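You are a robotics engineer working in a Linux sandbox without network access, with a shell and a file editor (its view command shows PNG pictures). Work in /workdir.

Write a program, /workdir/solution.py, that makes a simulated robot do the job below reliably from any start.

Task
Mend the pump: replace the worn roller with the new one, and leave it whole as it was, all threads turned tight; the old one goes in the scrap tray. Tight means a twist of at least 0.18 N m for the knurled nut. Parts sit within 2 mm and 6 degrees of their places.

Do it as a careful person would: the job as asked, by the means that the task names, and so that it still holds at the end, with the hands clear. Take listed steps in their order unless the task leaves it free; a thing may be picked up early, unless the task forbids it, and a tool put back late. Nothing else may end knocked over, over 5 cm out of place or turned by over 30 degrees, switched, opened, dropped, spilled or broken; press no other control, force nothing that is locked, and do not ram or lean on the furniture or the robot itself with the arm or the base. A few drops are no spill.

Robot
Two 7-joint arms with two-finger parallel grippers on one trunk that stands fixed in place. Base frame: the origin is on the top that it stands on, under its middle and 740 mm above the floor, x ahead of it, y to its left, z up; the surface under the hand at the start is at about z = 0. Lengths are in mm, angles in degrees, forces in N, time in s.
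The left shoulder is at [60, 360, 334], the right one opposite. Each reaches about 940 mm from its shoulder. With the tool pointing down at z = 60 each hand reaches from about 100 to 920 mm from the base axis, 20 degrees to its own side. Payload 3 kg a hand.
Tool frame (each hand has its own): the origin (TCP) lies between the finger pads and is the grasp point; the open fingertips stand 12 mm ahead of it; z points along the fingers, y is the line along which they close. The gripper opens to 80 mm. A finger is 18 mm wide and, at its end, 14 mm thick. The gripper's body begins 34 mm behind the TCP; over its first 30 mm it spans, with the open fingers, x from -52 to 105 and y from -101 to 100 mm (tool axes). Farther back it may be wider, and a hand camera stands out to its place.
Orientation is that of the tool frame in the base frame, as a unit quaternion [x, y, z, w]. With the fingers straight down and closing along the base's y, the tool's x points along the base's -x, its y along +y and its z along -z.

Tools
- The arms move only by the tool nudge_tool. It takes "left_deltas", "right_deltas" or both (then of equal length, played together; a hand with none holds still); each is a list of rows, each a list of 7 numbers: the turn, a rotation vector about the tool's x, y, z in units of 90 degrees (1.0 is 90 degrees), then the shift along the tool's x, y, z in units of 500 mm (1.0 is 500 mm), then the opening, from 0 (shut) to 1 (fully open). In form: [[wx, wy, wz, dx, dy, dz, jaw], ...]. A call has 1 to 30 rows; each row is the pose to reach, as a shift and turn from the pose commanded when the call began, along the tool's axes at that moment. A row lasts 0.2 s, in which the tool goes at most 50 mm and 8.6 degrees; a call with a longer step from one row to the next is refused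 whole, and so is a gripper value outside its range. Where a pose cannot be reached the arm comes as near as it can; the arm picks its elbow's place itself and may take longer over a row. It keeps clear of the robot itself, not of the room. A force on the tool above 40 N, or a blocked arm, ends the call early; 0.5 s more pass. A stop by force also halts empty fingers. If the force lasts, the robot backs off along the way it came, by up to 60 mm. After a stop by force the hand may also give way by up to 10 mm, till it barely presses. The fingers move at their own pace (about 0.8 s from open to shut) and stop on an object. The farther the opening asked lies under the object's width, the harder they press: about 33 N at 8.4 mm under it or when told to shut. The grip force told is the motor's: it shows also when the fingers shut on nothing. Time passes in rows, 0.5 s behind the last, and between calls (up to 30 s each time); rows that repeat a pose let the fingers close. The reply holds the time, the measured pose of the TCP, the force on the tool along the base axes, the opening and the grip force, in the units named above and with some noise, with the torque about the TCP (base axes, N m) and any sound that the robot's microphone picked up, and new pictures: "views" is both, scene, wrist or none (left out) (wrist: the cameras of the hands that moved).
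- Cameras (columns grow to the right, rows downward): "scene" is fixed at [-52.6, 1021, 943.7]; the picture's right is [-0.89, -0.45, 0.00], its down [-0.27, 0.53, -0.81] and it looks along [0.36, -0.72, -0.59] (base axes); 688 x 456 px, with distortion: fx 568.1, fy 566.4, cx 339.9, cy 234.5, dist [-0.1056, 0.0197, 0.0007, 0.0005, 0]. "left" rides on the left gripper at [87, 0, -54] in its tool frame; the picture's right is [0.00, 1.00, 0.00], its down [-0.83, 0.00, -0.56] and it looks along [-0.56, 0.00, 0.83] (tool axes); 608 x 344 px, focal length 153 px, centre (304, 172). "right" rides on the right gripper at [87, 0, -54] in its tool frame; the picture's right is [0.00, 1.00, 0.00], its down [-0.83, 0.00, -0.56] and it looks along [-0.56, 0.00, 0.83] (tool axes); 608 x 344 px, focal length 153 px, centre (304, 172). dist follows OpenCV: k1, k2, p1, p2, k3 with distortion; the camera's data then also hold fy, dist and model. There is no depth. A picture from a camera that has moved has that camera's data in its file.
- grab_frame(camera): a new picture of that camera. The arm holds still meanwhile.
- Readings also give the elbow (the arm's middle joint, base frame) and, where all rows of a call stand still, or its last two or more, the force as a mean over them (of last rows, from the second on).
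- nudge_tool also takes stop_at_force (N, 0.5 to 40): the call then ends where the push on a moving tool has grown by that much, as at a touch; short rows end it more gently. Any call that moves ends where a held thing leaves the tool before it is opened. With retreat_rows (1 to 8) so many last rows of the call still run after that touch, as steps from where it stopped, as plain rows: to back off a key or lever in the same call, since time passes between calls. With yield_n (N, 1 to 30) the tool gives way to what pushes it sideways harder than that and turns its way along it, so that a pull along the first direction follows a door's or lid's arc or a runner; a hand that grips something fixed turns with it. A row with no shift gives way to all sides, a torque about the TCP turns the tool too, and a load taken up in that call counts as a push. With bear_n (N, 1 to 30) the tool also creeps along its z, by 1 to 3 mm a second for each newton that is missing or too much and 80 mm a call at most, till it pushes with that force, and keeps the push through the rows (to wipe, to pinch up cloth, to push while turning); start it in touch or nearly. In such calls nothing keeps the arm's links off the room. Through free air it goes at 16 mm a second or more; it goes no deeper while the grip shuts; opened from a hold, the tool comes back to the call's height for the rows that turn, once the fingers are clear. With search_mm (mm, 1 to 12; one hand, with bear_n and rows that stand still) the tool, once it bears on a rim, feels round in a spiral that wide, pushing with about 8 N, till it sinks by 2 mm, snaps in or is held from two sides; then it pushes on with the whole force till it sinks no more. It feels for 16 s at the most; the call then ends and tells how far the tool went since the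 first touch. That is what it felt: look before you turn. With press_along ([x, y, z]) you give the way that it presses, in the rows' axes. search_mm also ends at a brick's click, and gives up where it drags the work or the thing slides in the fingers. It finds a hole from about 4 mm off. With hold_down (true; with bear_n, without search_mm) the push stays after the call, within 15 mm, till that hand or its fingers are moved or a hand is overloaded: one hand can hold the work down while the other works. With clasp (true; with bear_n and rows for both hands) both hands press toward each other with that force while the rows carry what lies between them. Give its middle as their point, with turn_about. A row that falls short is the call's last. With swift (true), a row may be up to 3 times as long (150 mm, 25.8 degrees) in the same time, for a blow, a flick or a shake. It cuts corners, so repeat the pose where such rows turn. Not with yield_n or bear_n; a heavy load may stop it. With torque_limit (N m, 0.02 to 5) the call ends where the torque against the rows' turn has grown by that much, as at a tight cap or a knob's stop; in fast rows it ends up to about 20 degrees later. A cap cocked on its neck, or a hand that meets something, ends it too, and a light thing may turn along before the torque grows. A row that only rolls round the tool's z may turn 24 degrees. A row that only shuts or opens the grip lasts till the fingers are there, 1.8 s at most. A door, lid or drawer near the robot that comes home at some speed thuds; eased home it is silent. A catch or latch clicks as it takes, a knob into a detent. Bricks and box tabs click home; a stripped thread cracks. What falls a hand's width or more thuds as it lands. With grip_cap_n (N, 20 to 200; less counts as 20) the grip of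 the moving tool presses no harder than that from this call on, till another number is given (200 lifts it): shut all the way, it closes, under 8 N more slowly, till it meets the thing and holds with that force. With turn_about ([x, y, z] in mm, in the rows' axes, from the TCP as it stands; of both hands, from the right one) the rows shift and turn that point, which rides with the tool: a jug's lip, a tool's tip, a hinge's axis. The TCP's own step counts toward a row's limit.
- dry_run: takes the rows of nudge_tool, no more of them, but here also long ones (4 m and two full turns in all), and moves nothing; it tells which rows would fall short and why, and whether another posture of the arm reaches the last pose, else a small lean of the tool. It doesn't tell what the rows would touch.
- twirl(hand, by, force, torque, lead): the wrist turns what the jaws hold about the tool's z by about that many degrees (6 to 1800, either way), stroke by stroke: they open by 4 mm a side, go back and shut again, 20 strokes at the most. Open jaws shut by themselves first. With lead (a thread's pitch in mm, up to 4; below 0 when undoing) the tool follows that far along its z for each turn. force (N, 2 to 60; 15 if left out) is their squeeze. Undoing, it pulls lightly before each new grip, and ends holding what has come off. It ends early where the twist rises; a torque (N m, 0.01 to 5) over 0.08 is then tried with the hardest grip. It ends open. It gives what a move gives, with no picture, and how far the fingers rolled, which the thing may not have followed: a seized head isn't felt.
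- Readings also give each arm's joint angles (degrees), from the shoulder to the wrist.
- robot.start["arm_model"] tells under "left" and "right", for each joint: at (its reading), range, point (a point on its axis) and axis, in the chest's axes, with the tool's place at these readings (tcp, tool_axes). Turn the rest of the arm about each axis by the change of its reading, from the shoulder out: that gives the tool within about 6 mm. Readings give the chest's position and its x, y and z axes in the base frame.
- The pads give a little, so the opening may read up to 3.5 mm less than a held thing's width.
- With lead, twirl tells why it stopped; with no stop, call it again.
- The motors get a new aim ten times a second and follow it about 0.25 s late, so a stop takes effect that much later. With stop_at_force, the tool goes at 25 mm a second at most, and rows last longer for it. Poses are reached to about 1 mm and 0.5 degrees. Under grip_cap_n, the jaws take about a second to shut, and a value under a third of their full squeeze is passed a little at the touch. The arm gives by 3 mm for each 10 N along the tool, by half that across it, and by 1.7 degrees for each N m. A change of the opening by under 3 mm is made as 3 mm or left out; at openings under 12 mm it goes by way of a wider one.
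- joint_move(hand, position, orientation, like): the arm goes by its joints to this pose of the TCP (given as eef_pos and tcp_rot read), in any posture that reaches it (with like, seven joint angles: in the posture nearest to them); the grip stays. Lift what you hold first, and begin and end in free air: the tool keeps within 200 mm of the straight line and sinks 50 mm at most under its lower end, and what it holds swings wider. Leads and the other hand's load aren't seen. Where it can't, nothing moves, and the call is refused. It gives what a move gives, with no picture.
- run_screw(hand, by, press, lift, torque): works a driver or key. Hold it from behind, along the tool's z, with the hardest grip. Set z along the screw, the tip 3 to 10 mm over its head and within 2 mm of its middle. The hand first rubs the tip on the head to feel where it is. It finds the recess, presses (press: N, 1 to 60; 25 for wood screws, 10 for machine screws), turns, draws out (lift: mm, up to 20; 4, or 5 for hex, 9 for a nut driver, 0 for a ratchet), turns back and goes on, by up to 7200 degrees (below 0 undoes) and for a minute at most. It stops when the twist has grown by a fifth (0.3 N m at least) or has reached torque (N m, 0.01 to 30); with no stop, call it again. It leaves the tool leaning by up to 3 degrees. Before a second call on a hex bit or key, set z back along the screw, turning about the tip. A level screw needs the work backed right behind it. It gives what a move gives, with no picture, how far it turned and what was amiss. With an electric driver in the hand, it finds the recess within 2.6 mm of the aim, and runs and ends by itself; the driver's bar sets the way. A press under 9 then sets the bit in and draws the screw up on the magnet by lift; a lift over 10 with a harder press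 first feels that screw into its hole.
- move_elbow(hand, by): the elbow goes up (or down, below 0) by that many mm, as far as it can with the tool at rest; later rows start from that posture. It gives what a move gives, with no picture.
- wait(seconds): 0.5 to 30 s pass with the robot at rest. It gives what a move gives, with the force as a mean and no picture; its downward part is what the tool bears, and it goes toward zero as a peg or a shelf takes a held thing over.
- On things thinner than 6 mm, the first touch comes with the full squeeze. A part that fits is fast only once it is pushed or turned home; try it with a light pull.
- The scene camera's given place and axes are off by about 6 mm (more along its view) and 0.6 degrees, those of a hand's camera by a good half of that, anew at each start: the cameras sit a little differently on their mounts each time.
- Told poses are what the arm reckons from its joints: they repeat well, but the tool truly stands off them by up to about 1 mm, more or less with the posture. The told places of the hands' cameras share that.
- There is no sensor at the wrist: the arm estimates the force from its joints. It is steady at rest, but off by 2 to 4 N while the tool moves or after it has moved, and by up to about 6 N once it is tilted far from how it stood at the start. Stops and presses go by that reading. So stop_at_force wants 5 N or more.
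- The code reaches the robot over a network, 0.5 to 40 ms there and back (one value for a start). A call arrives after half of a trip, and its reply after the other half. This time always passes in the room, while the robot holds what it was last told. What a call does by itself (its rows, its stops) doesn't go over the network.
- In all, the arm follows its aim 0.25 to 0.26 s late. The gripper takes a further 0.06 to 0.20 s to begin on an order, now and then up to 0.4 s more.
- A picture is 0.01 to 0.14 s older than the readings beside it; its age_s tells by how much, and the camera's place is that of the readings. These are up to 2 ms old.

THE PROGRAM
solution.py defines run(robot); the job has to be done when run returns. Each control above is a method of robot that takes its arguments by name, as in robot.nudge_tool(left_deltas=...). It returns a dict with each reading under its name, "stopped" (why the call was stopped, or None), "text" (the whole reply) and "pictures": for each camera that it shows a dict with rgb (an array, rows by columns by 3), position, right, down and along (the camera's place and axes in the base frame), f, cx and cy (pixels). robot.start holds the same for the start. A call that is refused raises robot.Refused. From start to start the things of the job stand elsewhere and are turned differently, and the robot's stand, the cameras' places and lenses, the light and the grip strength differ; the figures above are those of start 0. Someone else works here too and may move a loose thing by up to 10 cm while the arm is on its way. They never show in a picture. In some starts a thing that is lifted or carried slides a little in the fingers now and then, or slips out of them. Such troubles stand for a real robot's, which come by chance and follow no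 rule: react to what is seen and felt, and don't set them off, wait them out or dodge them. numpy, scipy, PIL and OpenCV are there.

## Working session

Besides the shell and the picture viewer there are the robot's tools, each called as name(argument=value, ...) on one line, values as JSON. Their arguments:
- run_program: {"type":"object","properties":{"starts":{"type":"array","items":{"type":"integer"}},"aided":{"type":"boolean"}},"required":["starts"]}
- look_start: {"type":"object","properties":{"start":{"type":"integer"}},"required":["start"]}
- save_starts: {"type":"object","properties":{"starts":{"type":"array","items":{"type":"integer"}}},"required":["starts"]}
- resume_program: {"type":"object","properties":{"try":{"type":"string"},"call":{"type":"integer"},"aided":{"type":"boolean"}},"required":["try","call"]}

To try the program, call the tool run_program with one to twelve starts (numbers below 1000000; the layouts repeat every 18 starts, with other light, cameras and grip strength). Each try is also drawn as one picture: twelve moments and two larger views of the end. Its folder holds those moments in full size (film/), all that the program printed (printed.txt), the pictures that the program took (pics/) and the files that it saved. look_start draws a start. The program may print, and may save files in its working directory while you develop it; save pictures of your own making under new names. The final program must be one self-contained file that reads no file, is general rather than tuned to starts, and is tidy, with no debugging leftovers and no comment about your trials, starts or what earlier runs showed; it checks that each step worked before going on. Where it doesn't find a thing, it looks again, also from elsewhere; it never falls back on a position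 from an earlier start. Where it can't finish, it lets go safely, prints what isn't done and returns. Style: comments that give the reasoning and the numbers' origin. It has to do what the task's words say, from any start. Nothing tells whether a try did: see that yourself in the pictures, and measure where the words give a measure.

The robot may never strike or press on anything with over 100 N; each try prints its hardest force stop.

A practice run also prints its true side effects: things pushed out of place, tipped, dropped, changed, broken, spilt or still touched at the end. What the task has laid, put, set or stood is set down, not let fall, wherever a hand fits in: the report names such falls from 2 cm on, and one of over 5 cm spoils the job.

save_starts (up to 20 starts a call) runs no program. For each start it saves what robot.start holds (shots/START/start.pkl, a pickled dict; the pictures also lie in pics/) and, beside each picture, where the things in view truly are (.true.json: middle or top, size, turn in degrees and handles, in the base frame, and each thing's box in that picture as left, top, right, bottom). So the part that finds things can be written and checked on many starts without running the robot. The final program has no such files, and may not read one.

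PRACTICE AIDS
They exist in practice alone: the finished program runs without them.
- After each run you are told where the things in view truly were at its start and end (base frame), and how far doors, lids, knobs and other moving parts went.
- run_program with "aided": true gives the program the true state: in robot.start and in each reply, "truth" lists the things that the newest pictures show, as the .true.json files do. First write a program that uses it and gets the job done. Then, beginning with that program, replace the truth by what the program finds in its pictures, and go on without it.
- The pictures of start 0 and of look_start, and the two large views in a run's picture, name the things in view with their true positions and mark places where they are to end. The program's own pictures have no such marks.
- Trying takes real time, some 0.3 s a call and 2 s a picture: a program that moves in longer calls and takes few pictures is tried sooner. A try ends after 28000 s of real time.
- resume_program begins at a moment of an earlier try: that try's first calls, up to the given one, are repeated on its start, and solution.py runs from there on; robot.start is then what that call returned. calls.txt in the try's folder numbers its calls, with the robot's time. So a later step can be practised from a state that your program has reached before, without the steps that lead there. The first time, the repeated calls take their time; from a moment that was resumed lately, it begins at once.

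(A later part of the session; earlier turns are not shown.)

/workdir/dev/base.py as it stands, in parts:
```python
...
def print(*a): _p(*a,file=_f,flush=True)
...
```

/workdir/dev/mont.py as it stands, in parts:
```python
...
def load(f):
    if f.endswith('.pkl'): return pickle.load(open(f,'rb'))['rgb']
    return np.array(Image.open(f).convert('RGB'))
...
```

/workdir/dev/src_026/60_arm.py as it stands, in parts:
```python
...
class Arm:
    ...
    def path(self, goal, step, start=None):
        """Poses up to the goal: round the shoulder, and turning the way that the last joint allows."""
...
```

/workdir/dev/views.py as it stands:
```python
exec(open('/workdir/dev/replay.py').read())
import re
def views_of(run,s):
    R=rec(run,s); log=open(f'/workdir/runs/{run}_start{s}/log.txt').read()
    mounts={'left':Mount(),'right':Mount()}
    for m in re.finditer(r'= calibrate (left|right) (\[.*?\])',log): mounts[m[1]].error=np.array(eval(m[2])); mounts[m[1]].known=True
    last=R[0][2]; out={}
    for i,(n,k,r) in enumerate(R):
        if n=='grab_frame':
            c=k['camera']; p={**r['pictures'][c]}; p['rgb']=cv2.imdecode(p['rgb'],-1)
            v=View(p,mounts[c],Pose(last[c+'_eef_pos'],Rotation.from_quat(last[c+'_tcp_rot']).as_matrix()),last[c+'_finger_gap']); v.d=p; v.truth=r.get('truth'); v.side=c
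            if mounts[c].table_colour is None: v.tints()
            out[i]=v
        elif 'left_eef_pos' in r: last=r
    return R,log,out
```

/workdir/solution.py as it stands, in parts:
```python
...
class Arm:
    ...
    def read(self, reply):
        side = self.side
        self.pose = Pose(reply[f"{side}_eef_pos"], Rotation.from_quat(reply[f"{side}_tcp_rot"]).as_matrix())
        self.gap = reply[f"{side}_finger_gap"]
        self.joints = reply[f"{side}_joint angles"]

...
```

View /tmp/m.png

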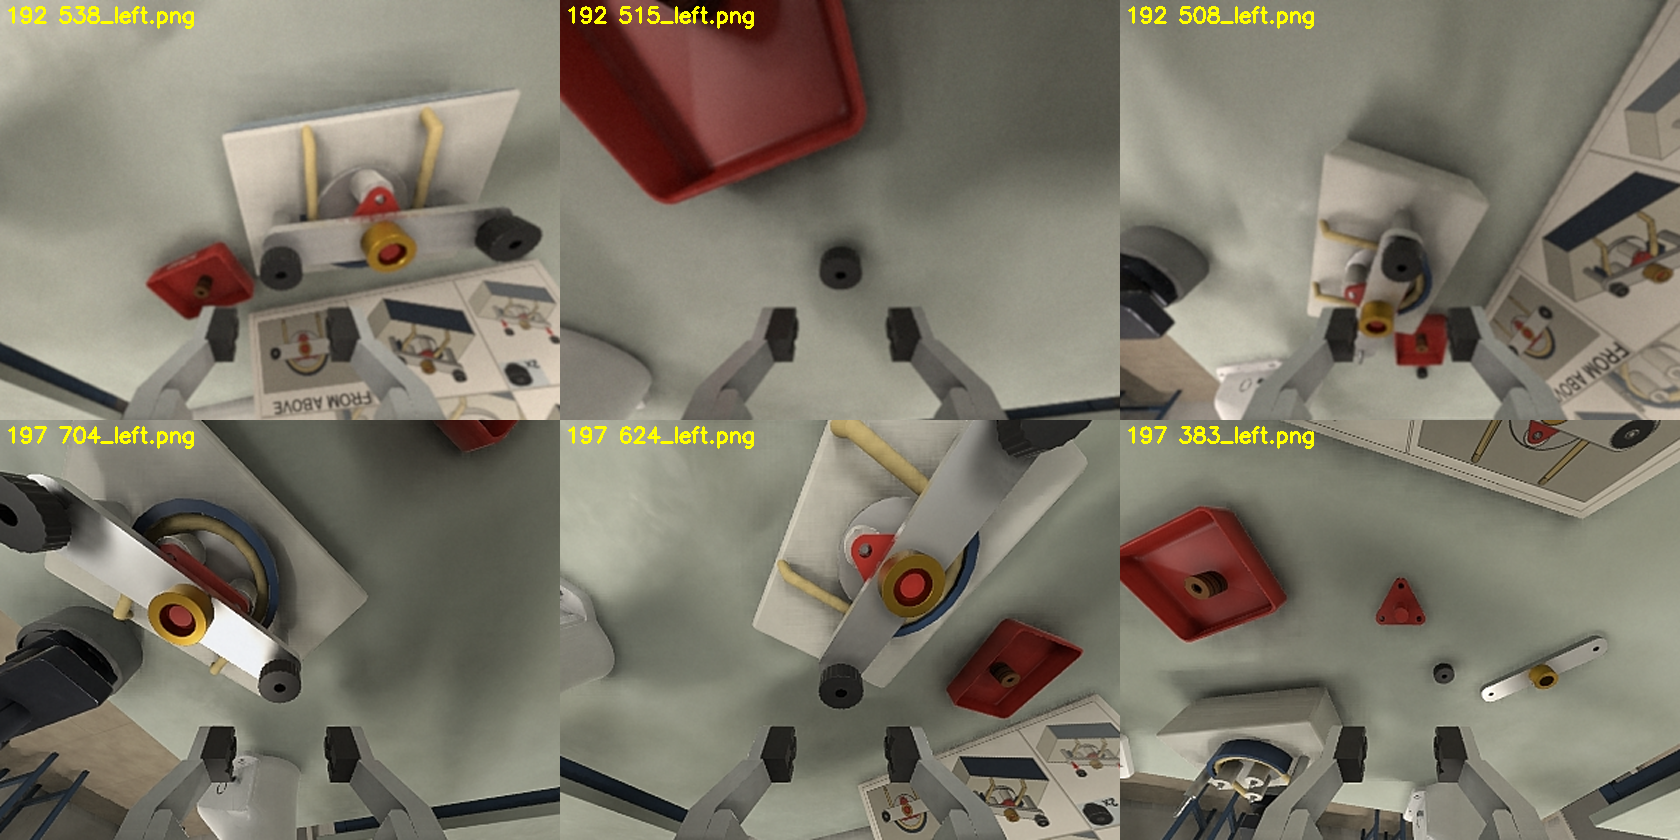

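```bash
cd /workdir && md5sum solution.py && wc -l solution.py && python3 -c "import ast;ast.parse(open('solution.py').read());print('parses')" && grep -nE "open\(|truth|pickle|imwrite|\.save\(|np\.load|os\.|environ" solution.py; ls; ls dev
```

```text
01f8021c4860dbf330d978dc62c8f586  solution.py
1778 solution.py
parses
__pycache__
build.sh
dev
pics
runs
shots
solution.py
src
start0
tab.py
base.py
dims.pkl
dims.py
dims2.py
drops.py
ed.py
endpics.py
ev
exp012.py
fits.py
high.py
hooks.py
inj_slip.py
inj_tumble.py
lastpics.py
lg
mkstates.py
mont.py
reach.py
replay.py
src_011
src_017
src_018
src_020
src_021
src_022
src_024
src_025
src_026
states.py
t_123.py
t_127.py
t_basin.py
t_cal.py
t_fp.py
t_grasp.py
t_grasp2.py
t_hold.py
t_hold2.py
t_hold3.py
t_hold4.py
t_hold5.py
t_hold6.py
t_last.py
t_leaf.py
t_leaf2.py
t_leaf3.py
t_leaf4.py
t_leaf5.py
t_leaf6.py
t_miss.py
t_mover.py
t_phantom.py
t_plan.py
t_post.py
t_pump.py
t_room.py
t_sep.py
t_spot.py
t_stud.py
t_tint.py
t_tint2.py
turns.py
util.py
views.py
```

run_program(starts=[180,181,182,183,184,185,198,199,200,201,202,203])

```text
start 180: the program ran to its end; ended at 951 s after 607 calls; force stops 0; side effects: none; picture: runs/027_start180/film.png
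truly, at the start (base frame, mm): media pump middle [278.0, 132.0, 65.0], turned -38.0 degrees; roller middle [301.0, 129.0, 89.0], turned -38.0 degrees; roller middle [269.0, 155.0, 89.0], turned -38.0 degrees; roller middle [348.0, -120.0, 13.0], turned -138.0 degrees; roller plate middle [274.0, 128.0, 116.0], turned -38.0 degrees; bearing bridge middle [278.0, 132.0, 121.0], turned -38.0 degrees; knurled nut middle [226.0, 173.0, 126.0], turned -38.0 degrees; knurled nut middle [329.0, 92.0, 126.0], turned -38.0 degrees; worn roller middle [263.0, 113.0, 89.0], turned -38.0 degrees; scrap tray top [224.0, -209.0, 4.0], turned -9.0 degrees; leaflet middle [610.0, -41.0, 133.0], turned -109.0 degrees
truly, at the end (base frame, mm): media pump middle [277.0, 132.0, 65.0], turned -38.0 degrees; roller middle [301.0, 129.0, 89.0], turned -38.0 degrees; roller middle [269.0, 154.0, 89.0], turned -38.0 degrees; roller middle [263.0, 113.0, 89.0], turned -161.0 degrees; roller plate middle [274.0, 127.0, 116.0], turned -38.0 degrees; bearing bridge middle [278.0, 132.0, 121.0], turned -38.0 degrees; knurled nut middle [226.0, 173.0, 126.0], turned 101.0 degrees; knurled nut middle [329.0, 91.0, 126.0], turned 92.0 degrees; scrap tray top [224.0, -209.0, 4.0], turned -9.0 degrees

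start 181: the program ran to its end; ended at 938 s after 604 calls; force stops 0; side effects: none; picture: runs/027_start181/film.png
truly, at the start (base frame, mm): media pump middle [274.0, 240.0, 65.0], turned -72.0 degrees; roller middle [292.0, 224.0, 89.0], turned -72.0 degrees; roller middle [279.0, 264.0, 89.0], turned -72.0 degrees; roller middle [238.0, -125.0, 13.0], turned -54.0 degrees; roller plate middle [268.0, 239.0, 116.0], turned -72.0 degrees; bearing bridge middle [274.0, 240.0, 121.0], turned -72.0 degrees; knurled nut middle [254.0, 303.0, 126.0], turned -72.0 degrees; knurled nut middle [294.0, 178.0, 126.0], turned -72.0 degrees; worn roller middle [251.0, 233.0, 89.0], turned -72.0 degrees; scrap tray top [366.0, -33.0, 4.0], turned -6.0 degrees; leaflet middle [557.0, 266.0, 133.0], turned -77.0 degrees; scrap tray middle [366.0, -33.0, 15.0], turned -6.0 degrees
truly, at the end (base frame, mm): media pump middle [274.0, 240.0, 65.0], turned -72.0 degrees; roller middle [251.0, 233.0, 89.0], turned 14.0 degrees; roller plate middle [268.0, 238.0, 116.0], turned -72.0 degrees; bearing bridge middle [274.0, 240.0, 121.0], turned -72.0 degrees; knurled nut middle [254.0, 303.0, 126.0], turned 65.0 degrees; knurled nut middle [294.0, 177.0, 126.0], turned 65.0 degrees; worn roller middle [366.0, -35.0, 17.0], turned -178.0 degrees; scrap tray top [366.0, -33.0, 4.0], turned -6.0 degrees

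start 182: the program ran to its end; ended at 1022 s after 656 calls; force stops 0; side effects: none; picture: runs/027_start182/film.png
truly, at the start (base frame, mm): media pump middle [220.0, 139.0, 65.0], turned -47.0 degrees; roller middle [243.0, 132.0, 89.0], turned -47.0 degrees; roller middle [215.0, 163.0, 89.0], turned -47.0 degrees; roller middle [336.0, -83.0, 13.0], turned -139.0 degrees; roller plate middle [216.0, 135.0, 116.0], turned -47.0 degrees; bearing bridge middle [220.0, 139.0, 121.0], turned -47.0 degrees; knurled nut middle [176.0, 188.0, 126.0], turned -47.0 degrees; knurled nut middle [265.0, 91.0, 126.0], turned -47.0 degrees; worn roller middle [203.0, 123.0, 89.0], turned -47.0 degrees; scrap tray top [206.0, -158.0, 4.0], turned -60.0 degrees; leaflet middle [508.0, 152.0, 133.0], turned -78.0 degrees
truly, at the end (base frame, mm): media pump middle [220.0, 139.0, 65.0], turned -47.0 degrees; roller middle [202.0, 123.0, 89.0], turned 174.0 degrees; roller plate middle [216.0, 134.0, 116.0], turned -47.0 degrees; bearing bridge middle [220.0, 139.0, 121.0], turned -47.0 degrees; knurled nut middle [175.0, 187.0, 126.0], turned 62.0 degrees; knurled nut middle [265.0, 90.0, 126.0], turned 87.0 degrees; worn roller middle [206.0, -157.0, 17.0], turned -29.0 degrees; scrap tray top [206.0, -158.0, 4.0], turned -60.0 degrees
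Searching, since the knurled nut 1 slipped out of the fingers.

start 183: the program ran to its end; ended at 971 s after 613 calls; force stops 1, the hardest at 40 N; side effects: none; picture: runs/027_start183/film.png
truly, at the start (base frame, mm): media pump middle [298.0, 104.0, 65.0], turned -87.0 degrees; roller middle [311.0, 84.0, 89.0], turned -87.0 degrees; roller middle [309.0, 125.0, 89.0], turned -87.0 degrees; roller middle [261.0, -236.0, 13.0], turned 52.0 degrees; roller plate middle [292.0, 103.0, 116.0], turned -87.0 degrees; bearing bridge middle [298.0, 104.0, 121.0], turned -87.0 degrees; knurled nut middle [295.0, 170.0, 126.0], turned -87.0 degrees; knurled nut middle [301.0, 38.0, 126.0], turned -87.0 degrees; worn roller middle [274.0, 103.0, 89.0], turned -87.0 degrees; scrap tray top [355.0, -183.0, 4.0], turned -80.0 degrees; leaflet middle [624.0, -57.0, 133.0], turned -83.0 degrees; scrap tray middle [355.0, -183.0, 15.0], turned -80.0 degrees
truly, at the end (base frame, mm): media pump middle [298.0, 104.0, 65.0], turned -87.0 degrees; roller middle [274.0, 102.0, 89.0], turned 160.0 degrees; roller plate middle [292.0, 103.0, 116.0], turned -87.0 degrees; bearing bridge middle [298.0, 104.0, 121.0], turned -87.0 degrees; knurled nut middle [295.0, 170.0, 126.0], turned 50.0 degrees; knurled nut middle [301.0, 38.0, 126.0], turned 20.0 degrees; worn roller middle [353.0, -183.0, 17.0], turned 121.0 degrees; scrap tray top [355.0, -183.0, 4.0], turned -80.0 degrees

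start 184: the program ran to its end; ended at 941 s after 608 calls; force stops 0; side effects: none; picture: runs/027_start184/film.png
truly, at the start (base frame, mm): media pump middle [340.0, 327.0, 65.0], turned -58.0 degrees; roller middle [361.0, 316.0, 89.0], turned -58.0 degrees; roller middle [339.0, 351.0, 89.0], turned -58.0 degrees; roller middle [348.0, -77.0, 13.0], turned -86.0 degrees; roller plate middle [335.0, 324.0, 116.0], turned -58.0 degrees; bearing bridge middle [340.0, 327.0, 121.0], turned -58.0 degrees; knurled nut middle [305.0, 383.0, 126.0], turned -58.0 degrees; knurled nut middle [375.0, 271.0, 126.0], turned -58.0 degrees; worn roller middle [320.0, 314.0, 89.0], turned -58.0 degrees; scrap tray top [149.0, -32.0, 4.0], turned 91.0 degrees; leaflet middle [602.0, 127.0, 133.0], turned -94.0 degrees
truly, at the end (base frame, mm): media pump middle [340.0, 327.0, 65.0], turned -58.0 degrees; roller middle [320.0, 314.0, 89.0], turned -144.0 degrees; roller plate middle [335.0, 324.0, 116.0], turned -59.0 degrees; bearing bridge middle [341.0, 328.0, 121.0], turned -58.0 degrees; knurled nut middle [305.0, 383.0, 126.0], turned 75.0 degrees; knurled nut middle [375.0, 271.0, 126.0], turned 73.0 degrees; worn roller middle [150.0, -32.0, 17.0], turned 74.0 degrees; scrap tray top [149.0, -32.0, 4.0], turned 91.0 degrees

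start 185: the program ran to its end; ended at 912 s after 586 calls; force stops 0; side effects: none; picture: runs/027_start185/film.png
truly, at the start (base frame, mm): media pump middle [379.0, 148.0, 65.0], turned -76.0 degrees; roller middle [396.0, 131.0, 89.0], turned -76.0 degrees; roller middle [385.0, 171.0, 89.0], turned -76.0 degrees; roller middle [381.0, -20.0, 13.0], turned 64.0 degrees; roller plate middle [373.0, 146.0, 116.0], turned -76.0 degrees; bearing bridge middle [379.0, 148.0, 121.0], turned -76.0 degrees; knurled nut middle [363.0, 212.0, 126.0], turned -76.0 degrees; knurled nut middle [395.0, 84.0, 126.0], turned -76.0 degrees; worn roller middle [356.0, 142.0, 89.0], turned -76.0 degrees; scrap tray top [260.0, -197.0, 4.0], turned -145.0 degrees; leaflet middle [636.0, -9.0, 133.0], turned -92.0 degrees
truly, at the end (base frame, mm): media pump middle [378.0, 148.0, 65.0], turned -76.0 degrees; roller middle [395.0, 131.0, 89.0], turned -76.0 degrees; roller middle [385.0, 171.0, 89.0], turned -76.0 degrees; roller middle [355.0, 142.0, 89.0], turned -27.0 degrees; roller plate middle [373.0, 147.0, 116.0], turned -76.0 degrees; bearing bridge middle [378.0, 148.0, 121.0], turned -76.0 degrees; knurled nut middle [362.0, 212.0, 126.0], turned 57.0 degrees; knurled nut middle [394.0, 84.0, 126.0], turned 60.0 degrees; worn roller middle [259.0, -195.0, 17.0], turned 19.0 degrees; scrap tray top [260.0, -197.0, 4.0], turned -145.0 degrees

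start 198: the program ran to its end; ended at 1047 s after 655 calls; force stops 0; side effects: none; picture: runs/027_start198/film.png
truly, at the start (base frame, mm): media pump middle [278.0, 132.0, 65.0], turned -38.0 degrees; roller middle [301.0, 129.0, 89.0], turned -38.0 degrees; roller middle [269.0, 154.0, 89.0], turned -38.0 degrees; roller middle [348.0, -120.0, 13.0], turned -138.0 degrees; roller plate middle [274.0, 127.0, 116.0], turned -38.0 degrees; bearing bridge middle [278.0, 132.0, 121.0], turned -38.0 degrees; knurled nut middle [226.0, 173.0, 126.0], turned -38.0 degrees; knurled nut middle [330.0, 91.0, 126.0], turned -38.0 degrees; worn roller middle [263.0, 113.0, 89.0], turned -38.0 degrees; scrap tray top [224.0, -209.0, 4.0], turned -9.0 degrees; leaflet middle [610.0, -41.0, 133.0], turned -109.0 degrees
truly, at the end (base frame, mm): media pump middle [278.0, 131.0, 65.0], turned -39.0 degrees; roller middle [302.0, 128.0, 89.0], turned -39.0 degrees; roller middle [269.0, 154.0, 89.0], turned -39.0 degrees; roller middle [263.0, 113.0, 89.0], turned -150.0 degrees; roller plate middle [274.0, 127.0, 116.0], turned -38.0 degrees; bearing bridge middle [278.0, 132.0, 121.0], turned -39.0 degrees; knurled nut middle [226.0, 172.0, 126.0], turned 93.0 degrees; knurled nut middle [329.0, 90.0, 126.0], turned 88.0 degrees; worn roller middle [246.0, -203.0, 17.0], turned -42.0 degrees; scrap tray top [224.0, -209.0, 4.0], turned -9.0 degrees

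start 199: the program ran to its end; ended at 961 s after 604 calls; force stops 0; side effects: none; picture: runs/027_start199/film.png
truly, at the start (base frame, mm): media pump middle [274.0, 240.0, 65.0], turned -72.0 degrees; roller middle [292.0, 224.0, 89.0], turned -72.0 degrees; roller middle [279.0, 264.0, 89.0], turned -72.0 degrees; roller middle [238.0, -125.0, 13.0], turned -54.0 degrees; roller plate middle [268.0, 238.0, 116.0], turned -72.0 degrees; bearing bridge middle [274.0, 240.0, 121.0], turned -72.0 degrees; knurled nut middle [254.0, 303.0, 126.0], turned -72.0 degrees; knurled nut middle [294.0, 177.0, 126.0], turned -72.0 degrees; worn roller middle [251.0, 233.0, 89.0], turned -72.0 degrees; scrap tray top [366.0, -33.0, 4.0], turned -6.0 degrees; leaflet middle [557.0, 266.0, 133.0], turned -77.0 degrees; scrap tray middle [366.0, -33.0, 15.0], turned -6.0 degrees
truly, at the end (base frame, mm): media pump middle [274.0, 240.0, 65.0], turned -72.0 degrees; roller middle [292.0, 224.0, 89.0], turned -72.0 degrees; roller middle [279.0, 264.0, 89.0], turned -72.0 degrees; roller middle [251.0, 233.0, 89.0], turned -140.0 degrees; roller plate middle [268.0, 239.0, 116.0], turned -72.0 degrees; bearing bridge middle [274.0, 241.0, 121.0], turned -72.0 degrees; knurled nut middle [254.0, 303.0, 126.0], turned 72.0 degrees; knurled nut middle [294.0, 177.0, 126.0], turned 59.0 degrees; worn roller middle [366.0, -36.0, 17.0], turned -179.0 degrees; scrap tray top [366.0, -33.0, 4.0], turned -6.0 degrees
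Searching, since the bridge slipped out of the fingers.

start 200: the program ran to its end; ended at 1019 s after 660 calls; force stops 0; side effects: none; picture: runs/027_start200/film.png
truly, at the start (base frame, mm): media pump middle [220.0, 139.0, 65.0], turned -47.0 degrees; roller middle [243.0, 132.0, 89.0], turned -47.0 degrees; roller middle [336.0, -83.0, 13.0], turned -139.0 degrees; roller plate middle [216.0, 135.0, 116.0], turned -47.0 degrees; bearing bridge middle [220.0, 139.0, 121.0], turned -47.0 degrees; knurled nut middle [265.0, 91.0, 126.0], turned -47.0 degrees; worn roller middle [203.0, 123.0, 89.0], turned -47.0 degrees; scrap tray top [206.0, -158.0, 4.0], turned -60.0 degrees; leaflet middle [508.0, 152.0, 133.0], turned -78.0 degrees
truly, at the end (base frame, mm): media pump middle [220.0, 139.0, 65.0], turned -47.0 degrees; roller middle [243.0, 132.0, 89.0], turned -47.0 degrees; roller middle [203.0, 123.0, 89.0], turned 174.0 degrees; roller plate middle [216.0, 135.0, 116.0], turned -47.0 degrees; bearing bridge middle [220.0, 140.0, 121.0], turned -47.0 degrees; knurled nut middle [176.0, 188.0, 126.0], turned 86.0 degrees; knurled nut middle [265.0, 91.0, 126.0], turned 89.0 degrees; worn roller middle [207.0, -157.0, 17.0], turned -22.0 degrees; scrap tray top [206.0, -158.0, 4.0], turned -60.0 degrees

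start 201: the program ran to its end; ended at 999 s after 629 calls; force stops 0; side effects: none; picture: runs/027_start201/film.png
truly, at the start (base frame, mm): media pump middle [298.0, 104.0, 65.0], turned -87.0 degrees; roller middle [311.0, 83.0, 89.0], turned -87.0 degrees; roller middle [309.0, 125.0, 89.0], turned -87.0 degrees; roller middle [261.0, -236.0, 13.0], turned 52.0 degrees; roller plate middle [292.0, 103.0, 116.0], turned -87.0 degrees; bearing bridge middle [298.0, 104.0, 121.0], turned -87.0 degrees; knurled nut middle [295.0, 170.0, 126.0], turned -87.0 degrees; knurled nut middle [301.0, 38.0, 126.0], turned -87.0 degrees; worn roller middle [274.0, 103.0, 89.0], turned -87.0 degrees; scrap tray top [355.0, -183.0, 4.0], turned -80.0 degrees; leaflet middle [624.0, -57.0, 133.0], turned -83.0 degrees; scrap tray middle [355.0, -183.0, 15.0], turned -80.0 degrees
truly, at the end (base frame, mm): media pump middle [298.0, 103.0, 65.0], turned -87.0 degrees; roller middle [274.0, 102.0, 89.0], turned 160.0 degrees; roller plate middle [292.0, 103.0, 116.0], turned -87.0 degrees; bearing bridge middle [298.0, 104.0, 121.0], turned -87.0 degrees; knurled nut middle [294.0, 169.0, 126.0], turned 28.0 degrees; knurled nut middle [301.0, 37.0, 126.0], turned 9.0 degrees; worn roller middle [353.0, -185.0, 17.0], turned 121.0 degrees; scrap tray top [355.0, -183.0, 4.0], turned -81.0 degrees
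Searching, since the knurled nut 1 slipped out of the fingers.

start 202: the program ran to its end; ended at 925 s after 591 calls; force stops 0; side effects: none; picture: runs/027_start202/film.png
truly, at the start (base frame, mm): media pump middle [340.0, 327.0, 65.0], turned -58.0 degrees; roller middle [340.0, 351.0, 89.0], turned -58.0 degrees; roller middle [348.0, -77.0, 13.0], turned -86.0 degrees; roller plate middle [335.0, 324.0, 116.0], turned -58.0 degrees; bearing bridge middle [340.0, 327.0, 121.0], turned -58.0 degrees; knurled nut middle [306.0, 383.0, 126.0], turned -58.0 degrees; knurled nut middle [375.0, 271.0, 126.0], turned -58.0 degrees; worn roller middle [320.0, 314.0, 89.0], turned -58.0 degrees; scrap tray top [149.0, -32.0, 4.0], turned 91.0 degrees; leaflet middle [602.0, 127.0, 133.0], turned -94.0 degrees
truly, at the end (base frame, mm): media pump middle [340.0, 327.0, 65.0], turned -58.0 degrees; roller middle [320.0, 315.0, 89.0], turned -143.0 degrees; roller plate middle [336.0, 324.0, 116.0], turned -59.0 degrees; bearing bridge middle [341.0, 327.0, 121.0], turned -58.0 degrees; knurled nut middle [306.0, 383.0, 126.0], turned 82.0 degrees; knurled nut middle [375.0, 271.0, 126.0], turned 76.0 degrees; worn roller middle [149.0, -32.0, 17.0], turned 75.0 degrees; scrap tray top [149.0, -32.0, 4.0], turned 91.0 degrees

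start 203: the program ran to its end; ended at 1007 s after 632 calls; force stops 0; side effects: none; picture: runs/027_start203/film.png
truly, at the start (base frame, mm): media pump middle [379.0, 148.0, 65.0], turned -76.0 degrees; roller middle [381.0, -20.0, 13.0], turned 64.0 degrees; roller plate middle [373.0, 146.0, 116.0], turned -76.0 degrees; bearing bridge middle [379.0, 148.0, 121.0], turned -76.0 degrees; knurled nut middle [363.0, 212.0, 126.0], turned -76.0 degrees; knurled nut middle [395.0, 84.0, 126.0], turned -76.0 degrees; worn roller middle [356.0, 142.0, 89.0], turned -76.0 degrees; scrap tray top [260.0, -197.0, 4.0], turned -145.0 degrees; leaflet middle [636.0, -9.0, 133.0], turned -92.0 degrees
truly, at the end (base frame, mm): media pump middle [379.0, 148.0, 65.0], turned -76.0 degrees; roller middle [395.0, 131.0, 89.0], turned -76.0 degrees; roller middle [385.0, 171.0, 89.0], turned -76.0 degrees; roller middle [356.0, 142.0, 89.0], turned -26.0 degrees; roller plate middle [373.0, 147.0, 116.0], turned -76.0 degrees; bearing bridge middle [378.0, 148.0, 121.0], turned -76.0 degrees; knurled nut middle [362.0, 212.0, 126.0], turned 61.0 degrees; knurled nut middle [395.0, 84.0, 126.0], turned 53.0 degrees; worn roller middle [259.0, -195.0, 17.0], turned 19.0 degrees; scrap tray top [260.0, -197.0, 4.0], turned -145.0 degrees
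```

```bash
cd /workdir && cat dev/turns.py | head -40; echo ----; cat dev/endpics.py; echo ----; cat dev/lastpics.py; echo ----; cat dev/ev; echo; ls runs/027_start180; ls runs/027_start180/pics | tail -12; grep -n -i "force" runs/027_start183/calls.txt | grep -v "stop_at_force\|\"force\"" | head; tail -5 runs/027_start183/calls.txt | cut -c1-250
```

```text
import sys,glob,re
import numpy as np
for run in sys.argv[1:]:
  for d in sorted(glob.glob(f'runs/{run}_start*')):
    L=open(d+'/log.txt').read().split('\n'); out=[]; cur=None; yaw=None; un=[]
    for l in L:
        if re.search(r' unscrew knurled',l): un.append(0); mode='u'
        if re.search(r' tighten knurled',l): cur=[]; out.append(cur)
        if ' release ' in l: cur=None
        m=re.search(r'\. nudge (.) (\d+) (\S*) *\[.*?\] y(\S+) .* Tz (\S+) g (\S+)/(\d+)',l)
        if m:
            y=float(m[4]); dy=0 if yaw is None else (y-yaw+180)%360-180; yaw=y
            if cur is not None and (m[3].startswith('torq') or (dy<-60 and int(m[7])>10)): cur.append((-dy,'stopped' in l,float(m[5])))
    s=''
    for c in out:
        s+=f" | to1st {sum(e[0] for e in c[:-3]):.0f} then {c[-3][0]:.0f},{c[-2][0]:.0f} Tz {c[-1][2]:.2f} early {sum(e[1] for e in c[:-4])}"
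    print(d[5:],s)
----
"""the last hand-camera view of each try of a run, cropped round the pump"""
exec(open('/workdir/dev/views.py').read())
run=sys.argv[1]; ims=[]
for d in sorted(glob.glob(f'runs/{run}_start*')):
    f=[f for f in sorted(glob.glob(d+'/pics/*.png'),key=lambda f:int(os.path.basename(f).split('_')[0])) if 'scene' not in f][-1]
    im=cv2.resize(cv2.imread(f)[20:300,84:524,::-1],None,fx=1.1,fy=1.1); im=np.ascontiguousarray(im)
    cv2.putText(im,d.split('start')[1],(5,22),0,.8,(255,255,0),2); ims.append(im)
mont(ims,'/tmp/m.png',4,1)
----
"""lastpics.py RUN START:k ... = the k-th last hand pictures"""
exec(open('/workdir/dev/util.py').read())
ims=[]
for spec in sys.argv[2:]:
    s,k=spec.split(':'); d=f'runs/{sys.argv[1]}_start{s}'
    f=[f for f in sorted(glob.glob(d+'/pics/*.png'),key=lambda f:int(os.path.basename(f).split('_')[0])) if 'scene' not in f][-int(k)]
    im=np.ascontiguousarray(cv2.resize(cv2.imread(f)[0:300,104:504,::-1],None,fx=1.4,fy=1.4,interpolation=cv2.INTER_CUBIC))
    cv2.putText(im,f'{s} {os.path.basename(f)}',(5,22),0,.7,(255,255,0),2); ims.append(im)
mont(ims,'/tmp/m.png',3,1)
----
#!/bin/bash
# ev RUN : notable events of every try
for d in /workdir/runs/$1_start*; do echo "== ${d##*start} $(grep -c ' set_aside ' $d/log.txt)a $(grep -c ' park' $d/log.txt)p $(grep -E '= lift_of' $d/log.txt | awk '{printf "%s ", $NF}')"; grep -E '!!|REFUSED|leant|blocked|passed its limit|sear=| find |= close_on False|= lay_down False|CRASH|Traceback' $d/log.txt | sed -E 's/ +/ /g' | cut -c1-${2:-130}; done

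calls.txt
film
film.png
pics
printed.txt
solution.py
546_right.json
546_right.png
554_right.json
554_right.png
563_right.json
563_right.png
573_right.json
573_right.png
578_right.json
578_right.png
658_right.json
658_right.png
609 962.2 s nudge_tool
610 963.8 s nudge_tool
611 965.6 s joint_move
612 967.9 s joint_move
613 970.7 s joint_move
```

View /workdir/runs/027_start180/film.png

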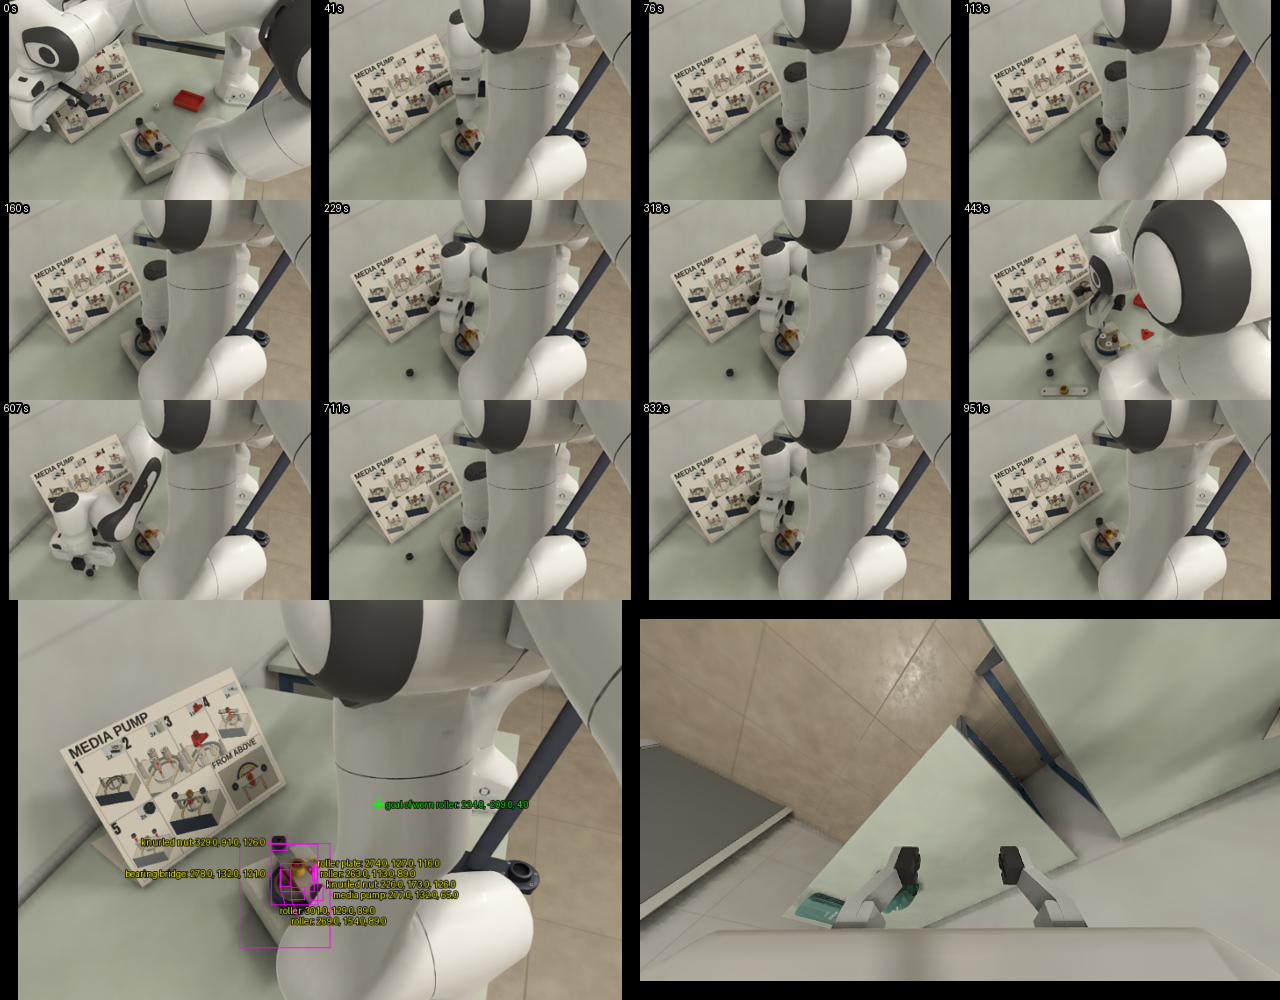

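```bash
cd /workdir && python3 dev/endpics.py 027 && cp /tmp/m.png /tmp/end027.png; head -5 runs/027_start183/calls.txt; grep -v -E "^[0-9]+ [0-9.]+ s [a-z_]+$" runs/027_start183/calls.txt | head; for d in runs/027_start*; do echo "$d: $(cat $d/printed.txt)"; done
```

```text
1 3.5 s joint_move
2 5.8 s joint_move
3 7.7 s joint_move
4 7.7 s grab_frame
5 16.3 s joint_move
runs/027_start180: 
runs/027_start181: 
runs/027_start182: Searching, since the knurled nut 1 slipped out of the fingers.
runs/027_start183: 
runs/027_start184: 
runs/027_start185: 
runs/027_start198: 
runs/027_start199: Searching, since the bridge slipped out of the fingers.
runs/027_start200: 
runs/027_start201: Searching, since the knurled nut 1 slipped out of the fingers.
runs/027_start202: 
runs/027_start203: 
```

View /tmp/end027.png

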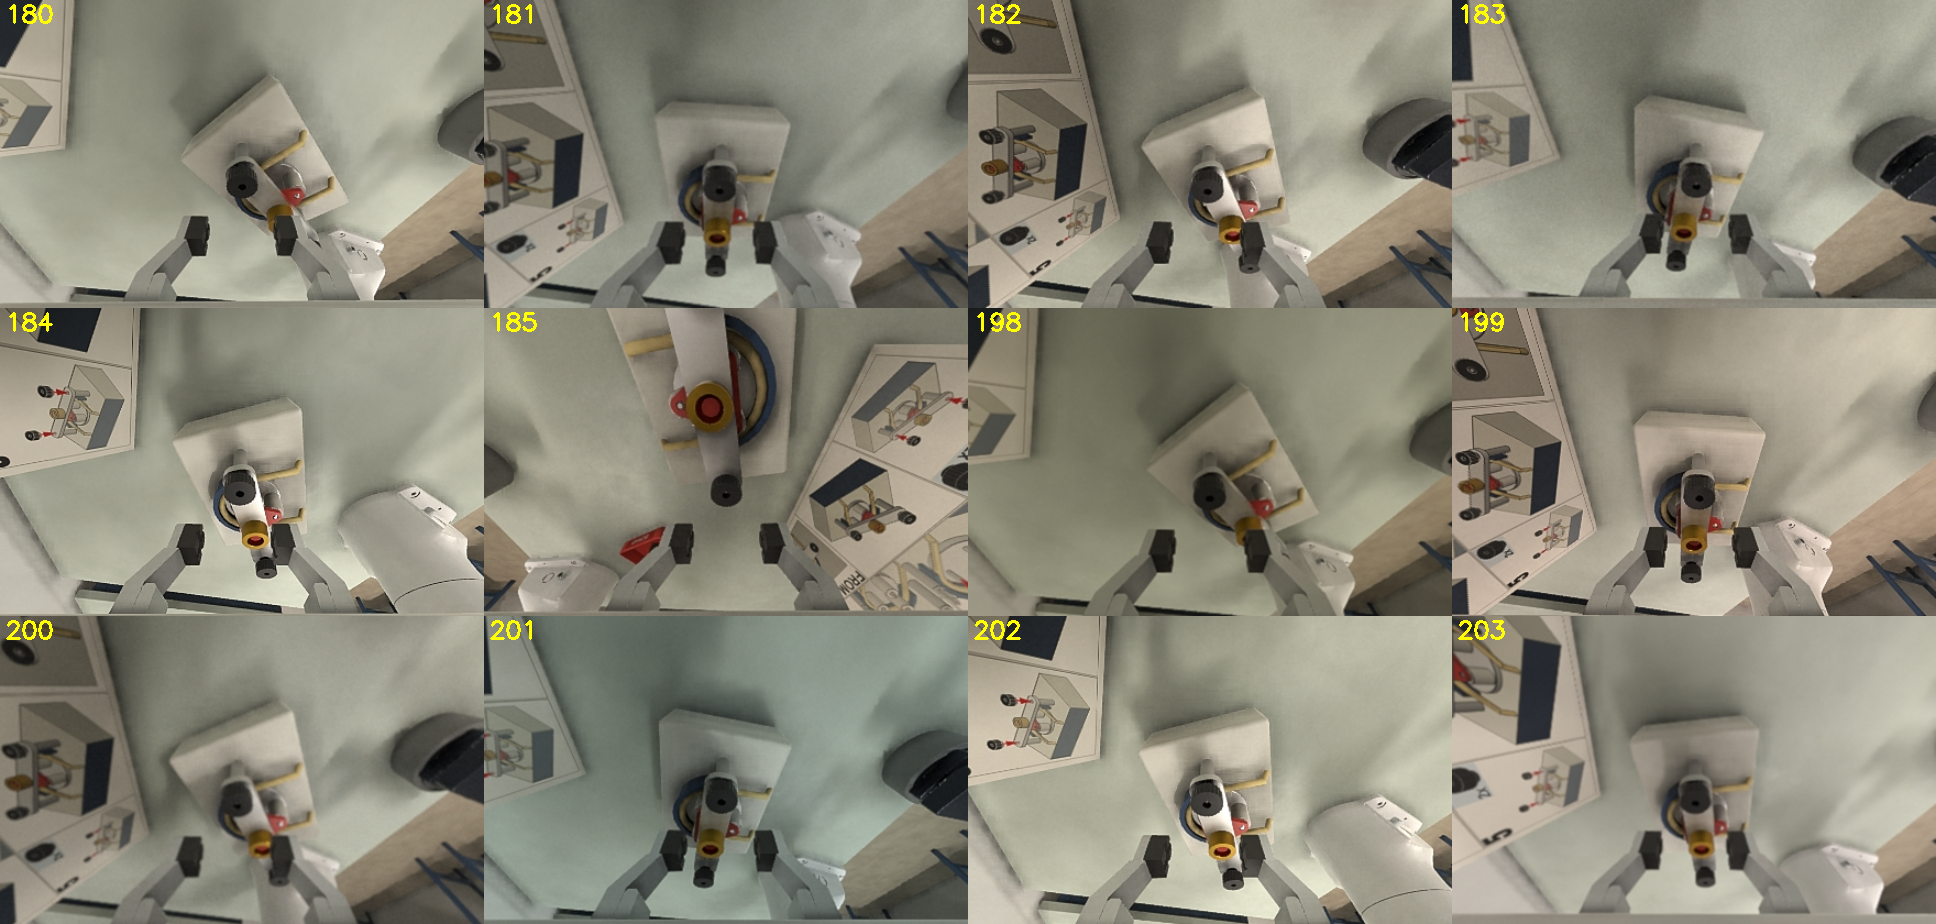

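```bash
cd /workdir && cat runs/027_start180/pics/658_right.json; cat > /tmp/tray.py <<'E'
import glob,json,os,cv2,numpy as np
ims=[]
for s in (180,198):
    d=f'runs/027_start{s}'; row=[]
    for f in sorted(glob.glob(d+'/pics/*.png'),key=lambda f:int(os.path.basename(f).split('_')[0])):
        if 'scene' in f: continue
        c=json.load(open(f[:-4]+'.json'))
        p=np.array([224,-209,15.])-np.array(c['position'])
        z=p@np.array(c['along'])
        if z<20: continue
        u=c['cx']+c['f']*(p@np.array(c['right']))/z; v=c['cy']+c['f']*(p@np.array(c['down']))/z
        if not(20<u<588 and 15<v<280): continue
        r=max(25,int(c['f']*85/z))
        im=cv2.copyMakeBorder(cv2.imread(f),400,400,400,400,cv2.BORDER_CONSTANT)
        im=cv2.resize(im[400+int(v)-r:400+int(v)+r,400+int(u)-r:400+int(u)+r],(260,260),interpolation=cv2.INTER_CUBIC)
        cv2.putText(im,f'{s} {os.path.basename(f)[:-4]}',(4,18),0,.6,(0,255,255),2); row.append(im)
    print(s,len(row))
    row=row[-12:]
    while len(row)<12: row.append(np.zeros((260,260,3),np.uint8))
    ims+= [np.hstack(row[:6]),np.hstack(row[6:])]
cv2.imwrite('/tmp/tray.png',np.vstack(ims))
E
python3 /tmp/tray.py
```

```text
{"position": [350.5, 8.4, 233.9], "right": [-0.9699, -0.2437, 0.0015], "down": [-0.2006, 0.8017, 0.5631], "along": [-0.1384, 0.5459, -0.8264], "f": 152.7, "cx": 304.0, "cy": 172.0, "age_s": 0.023}180 29
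198 34
```

View /tmp/tray.png

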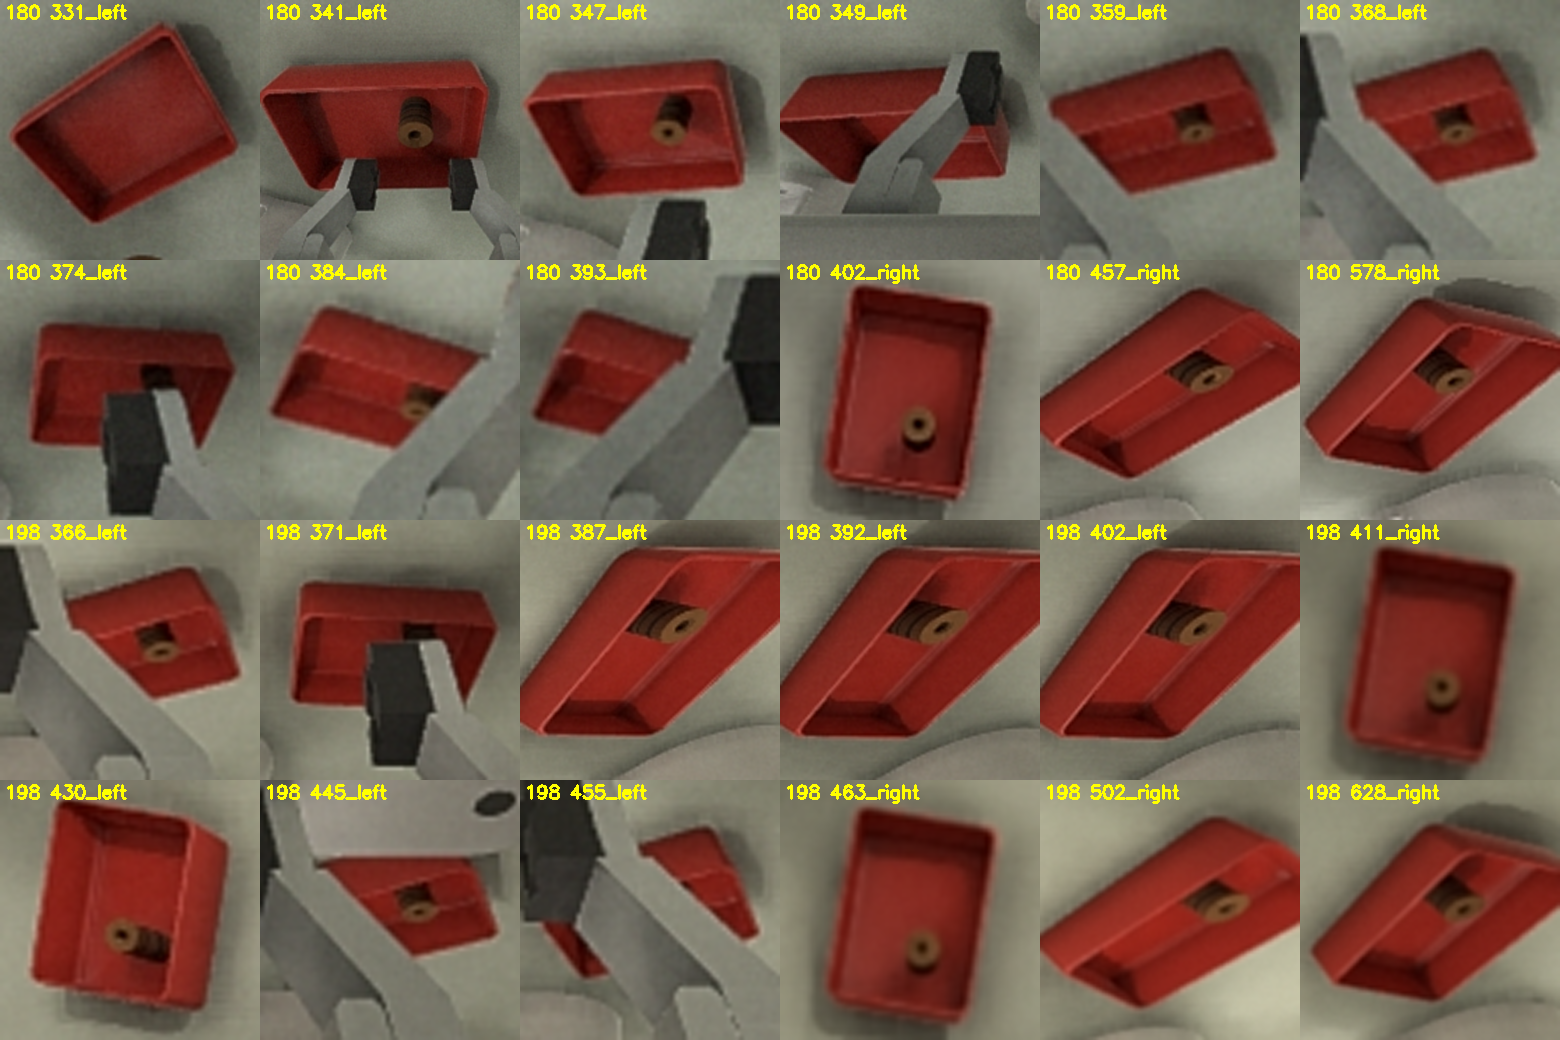

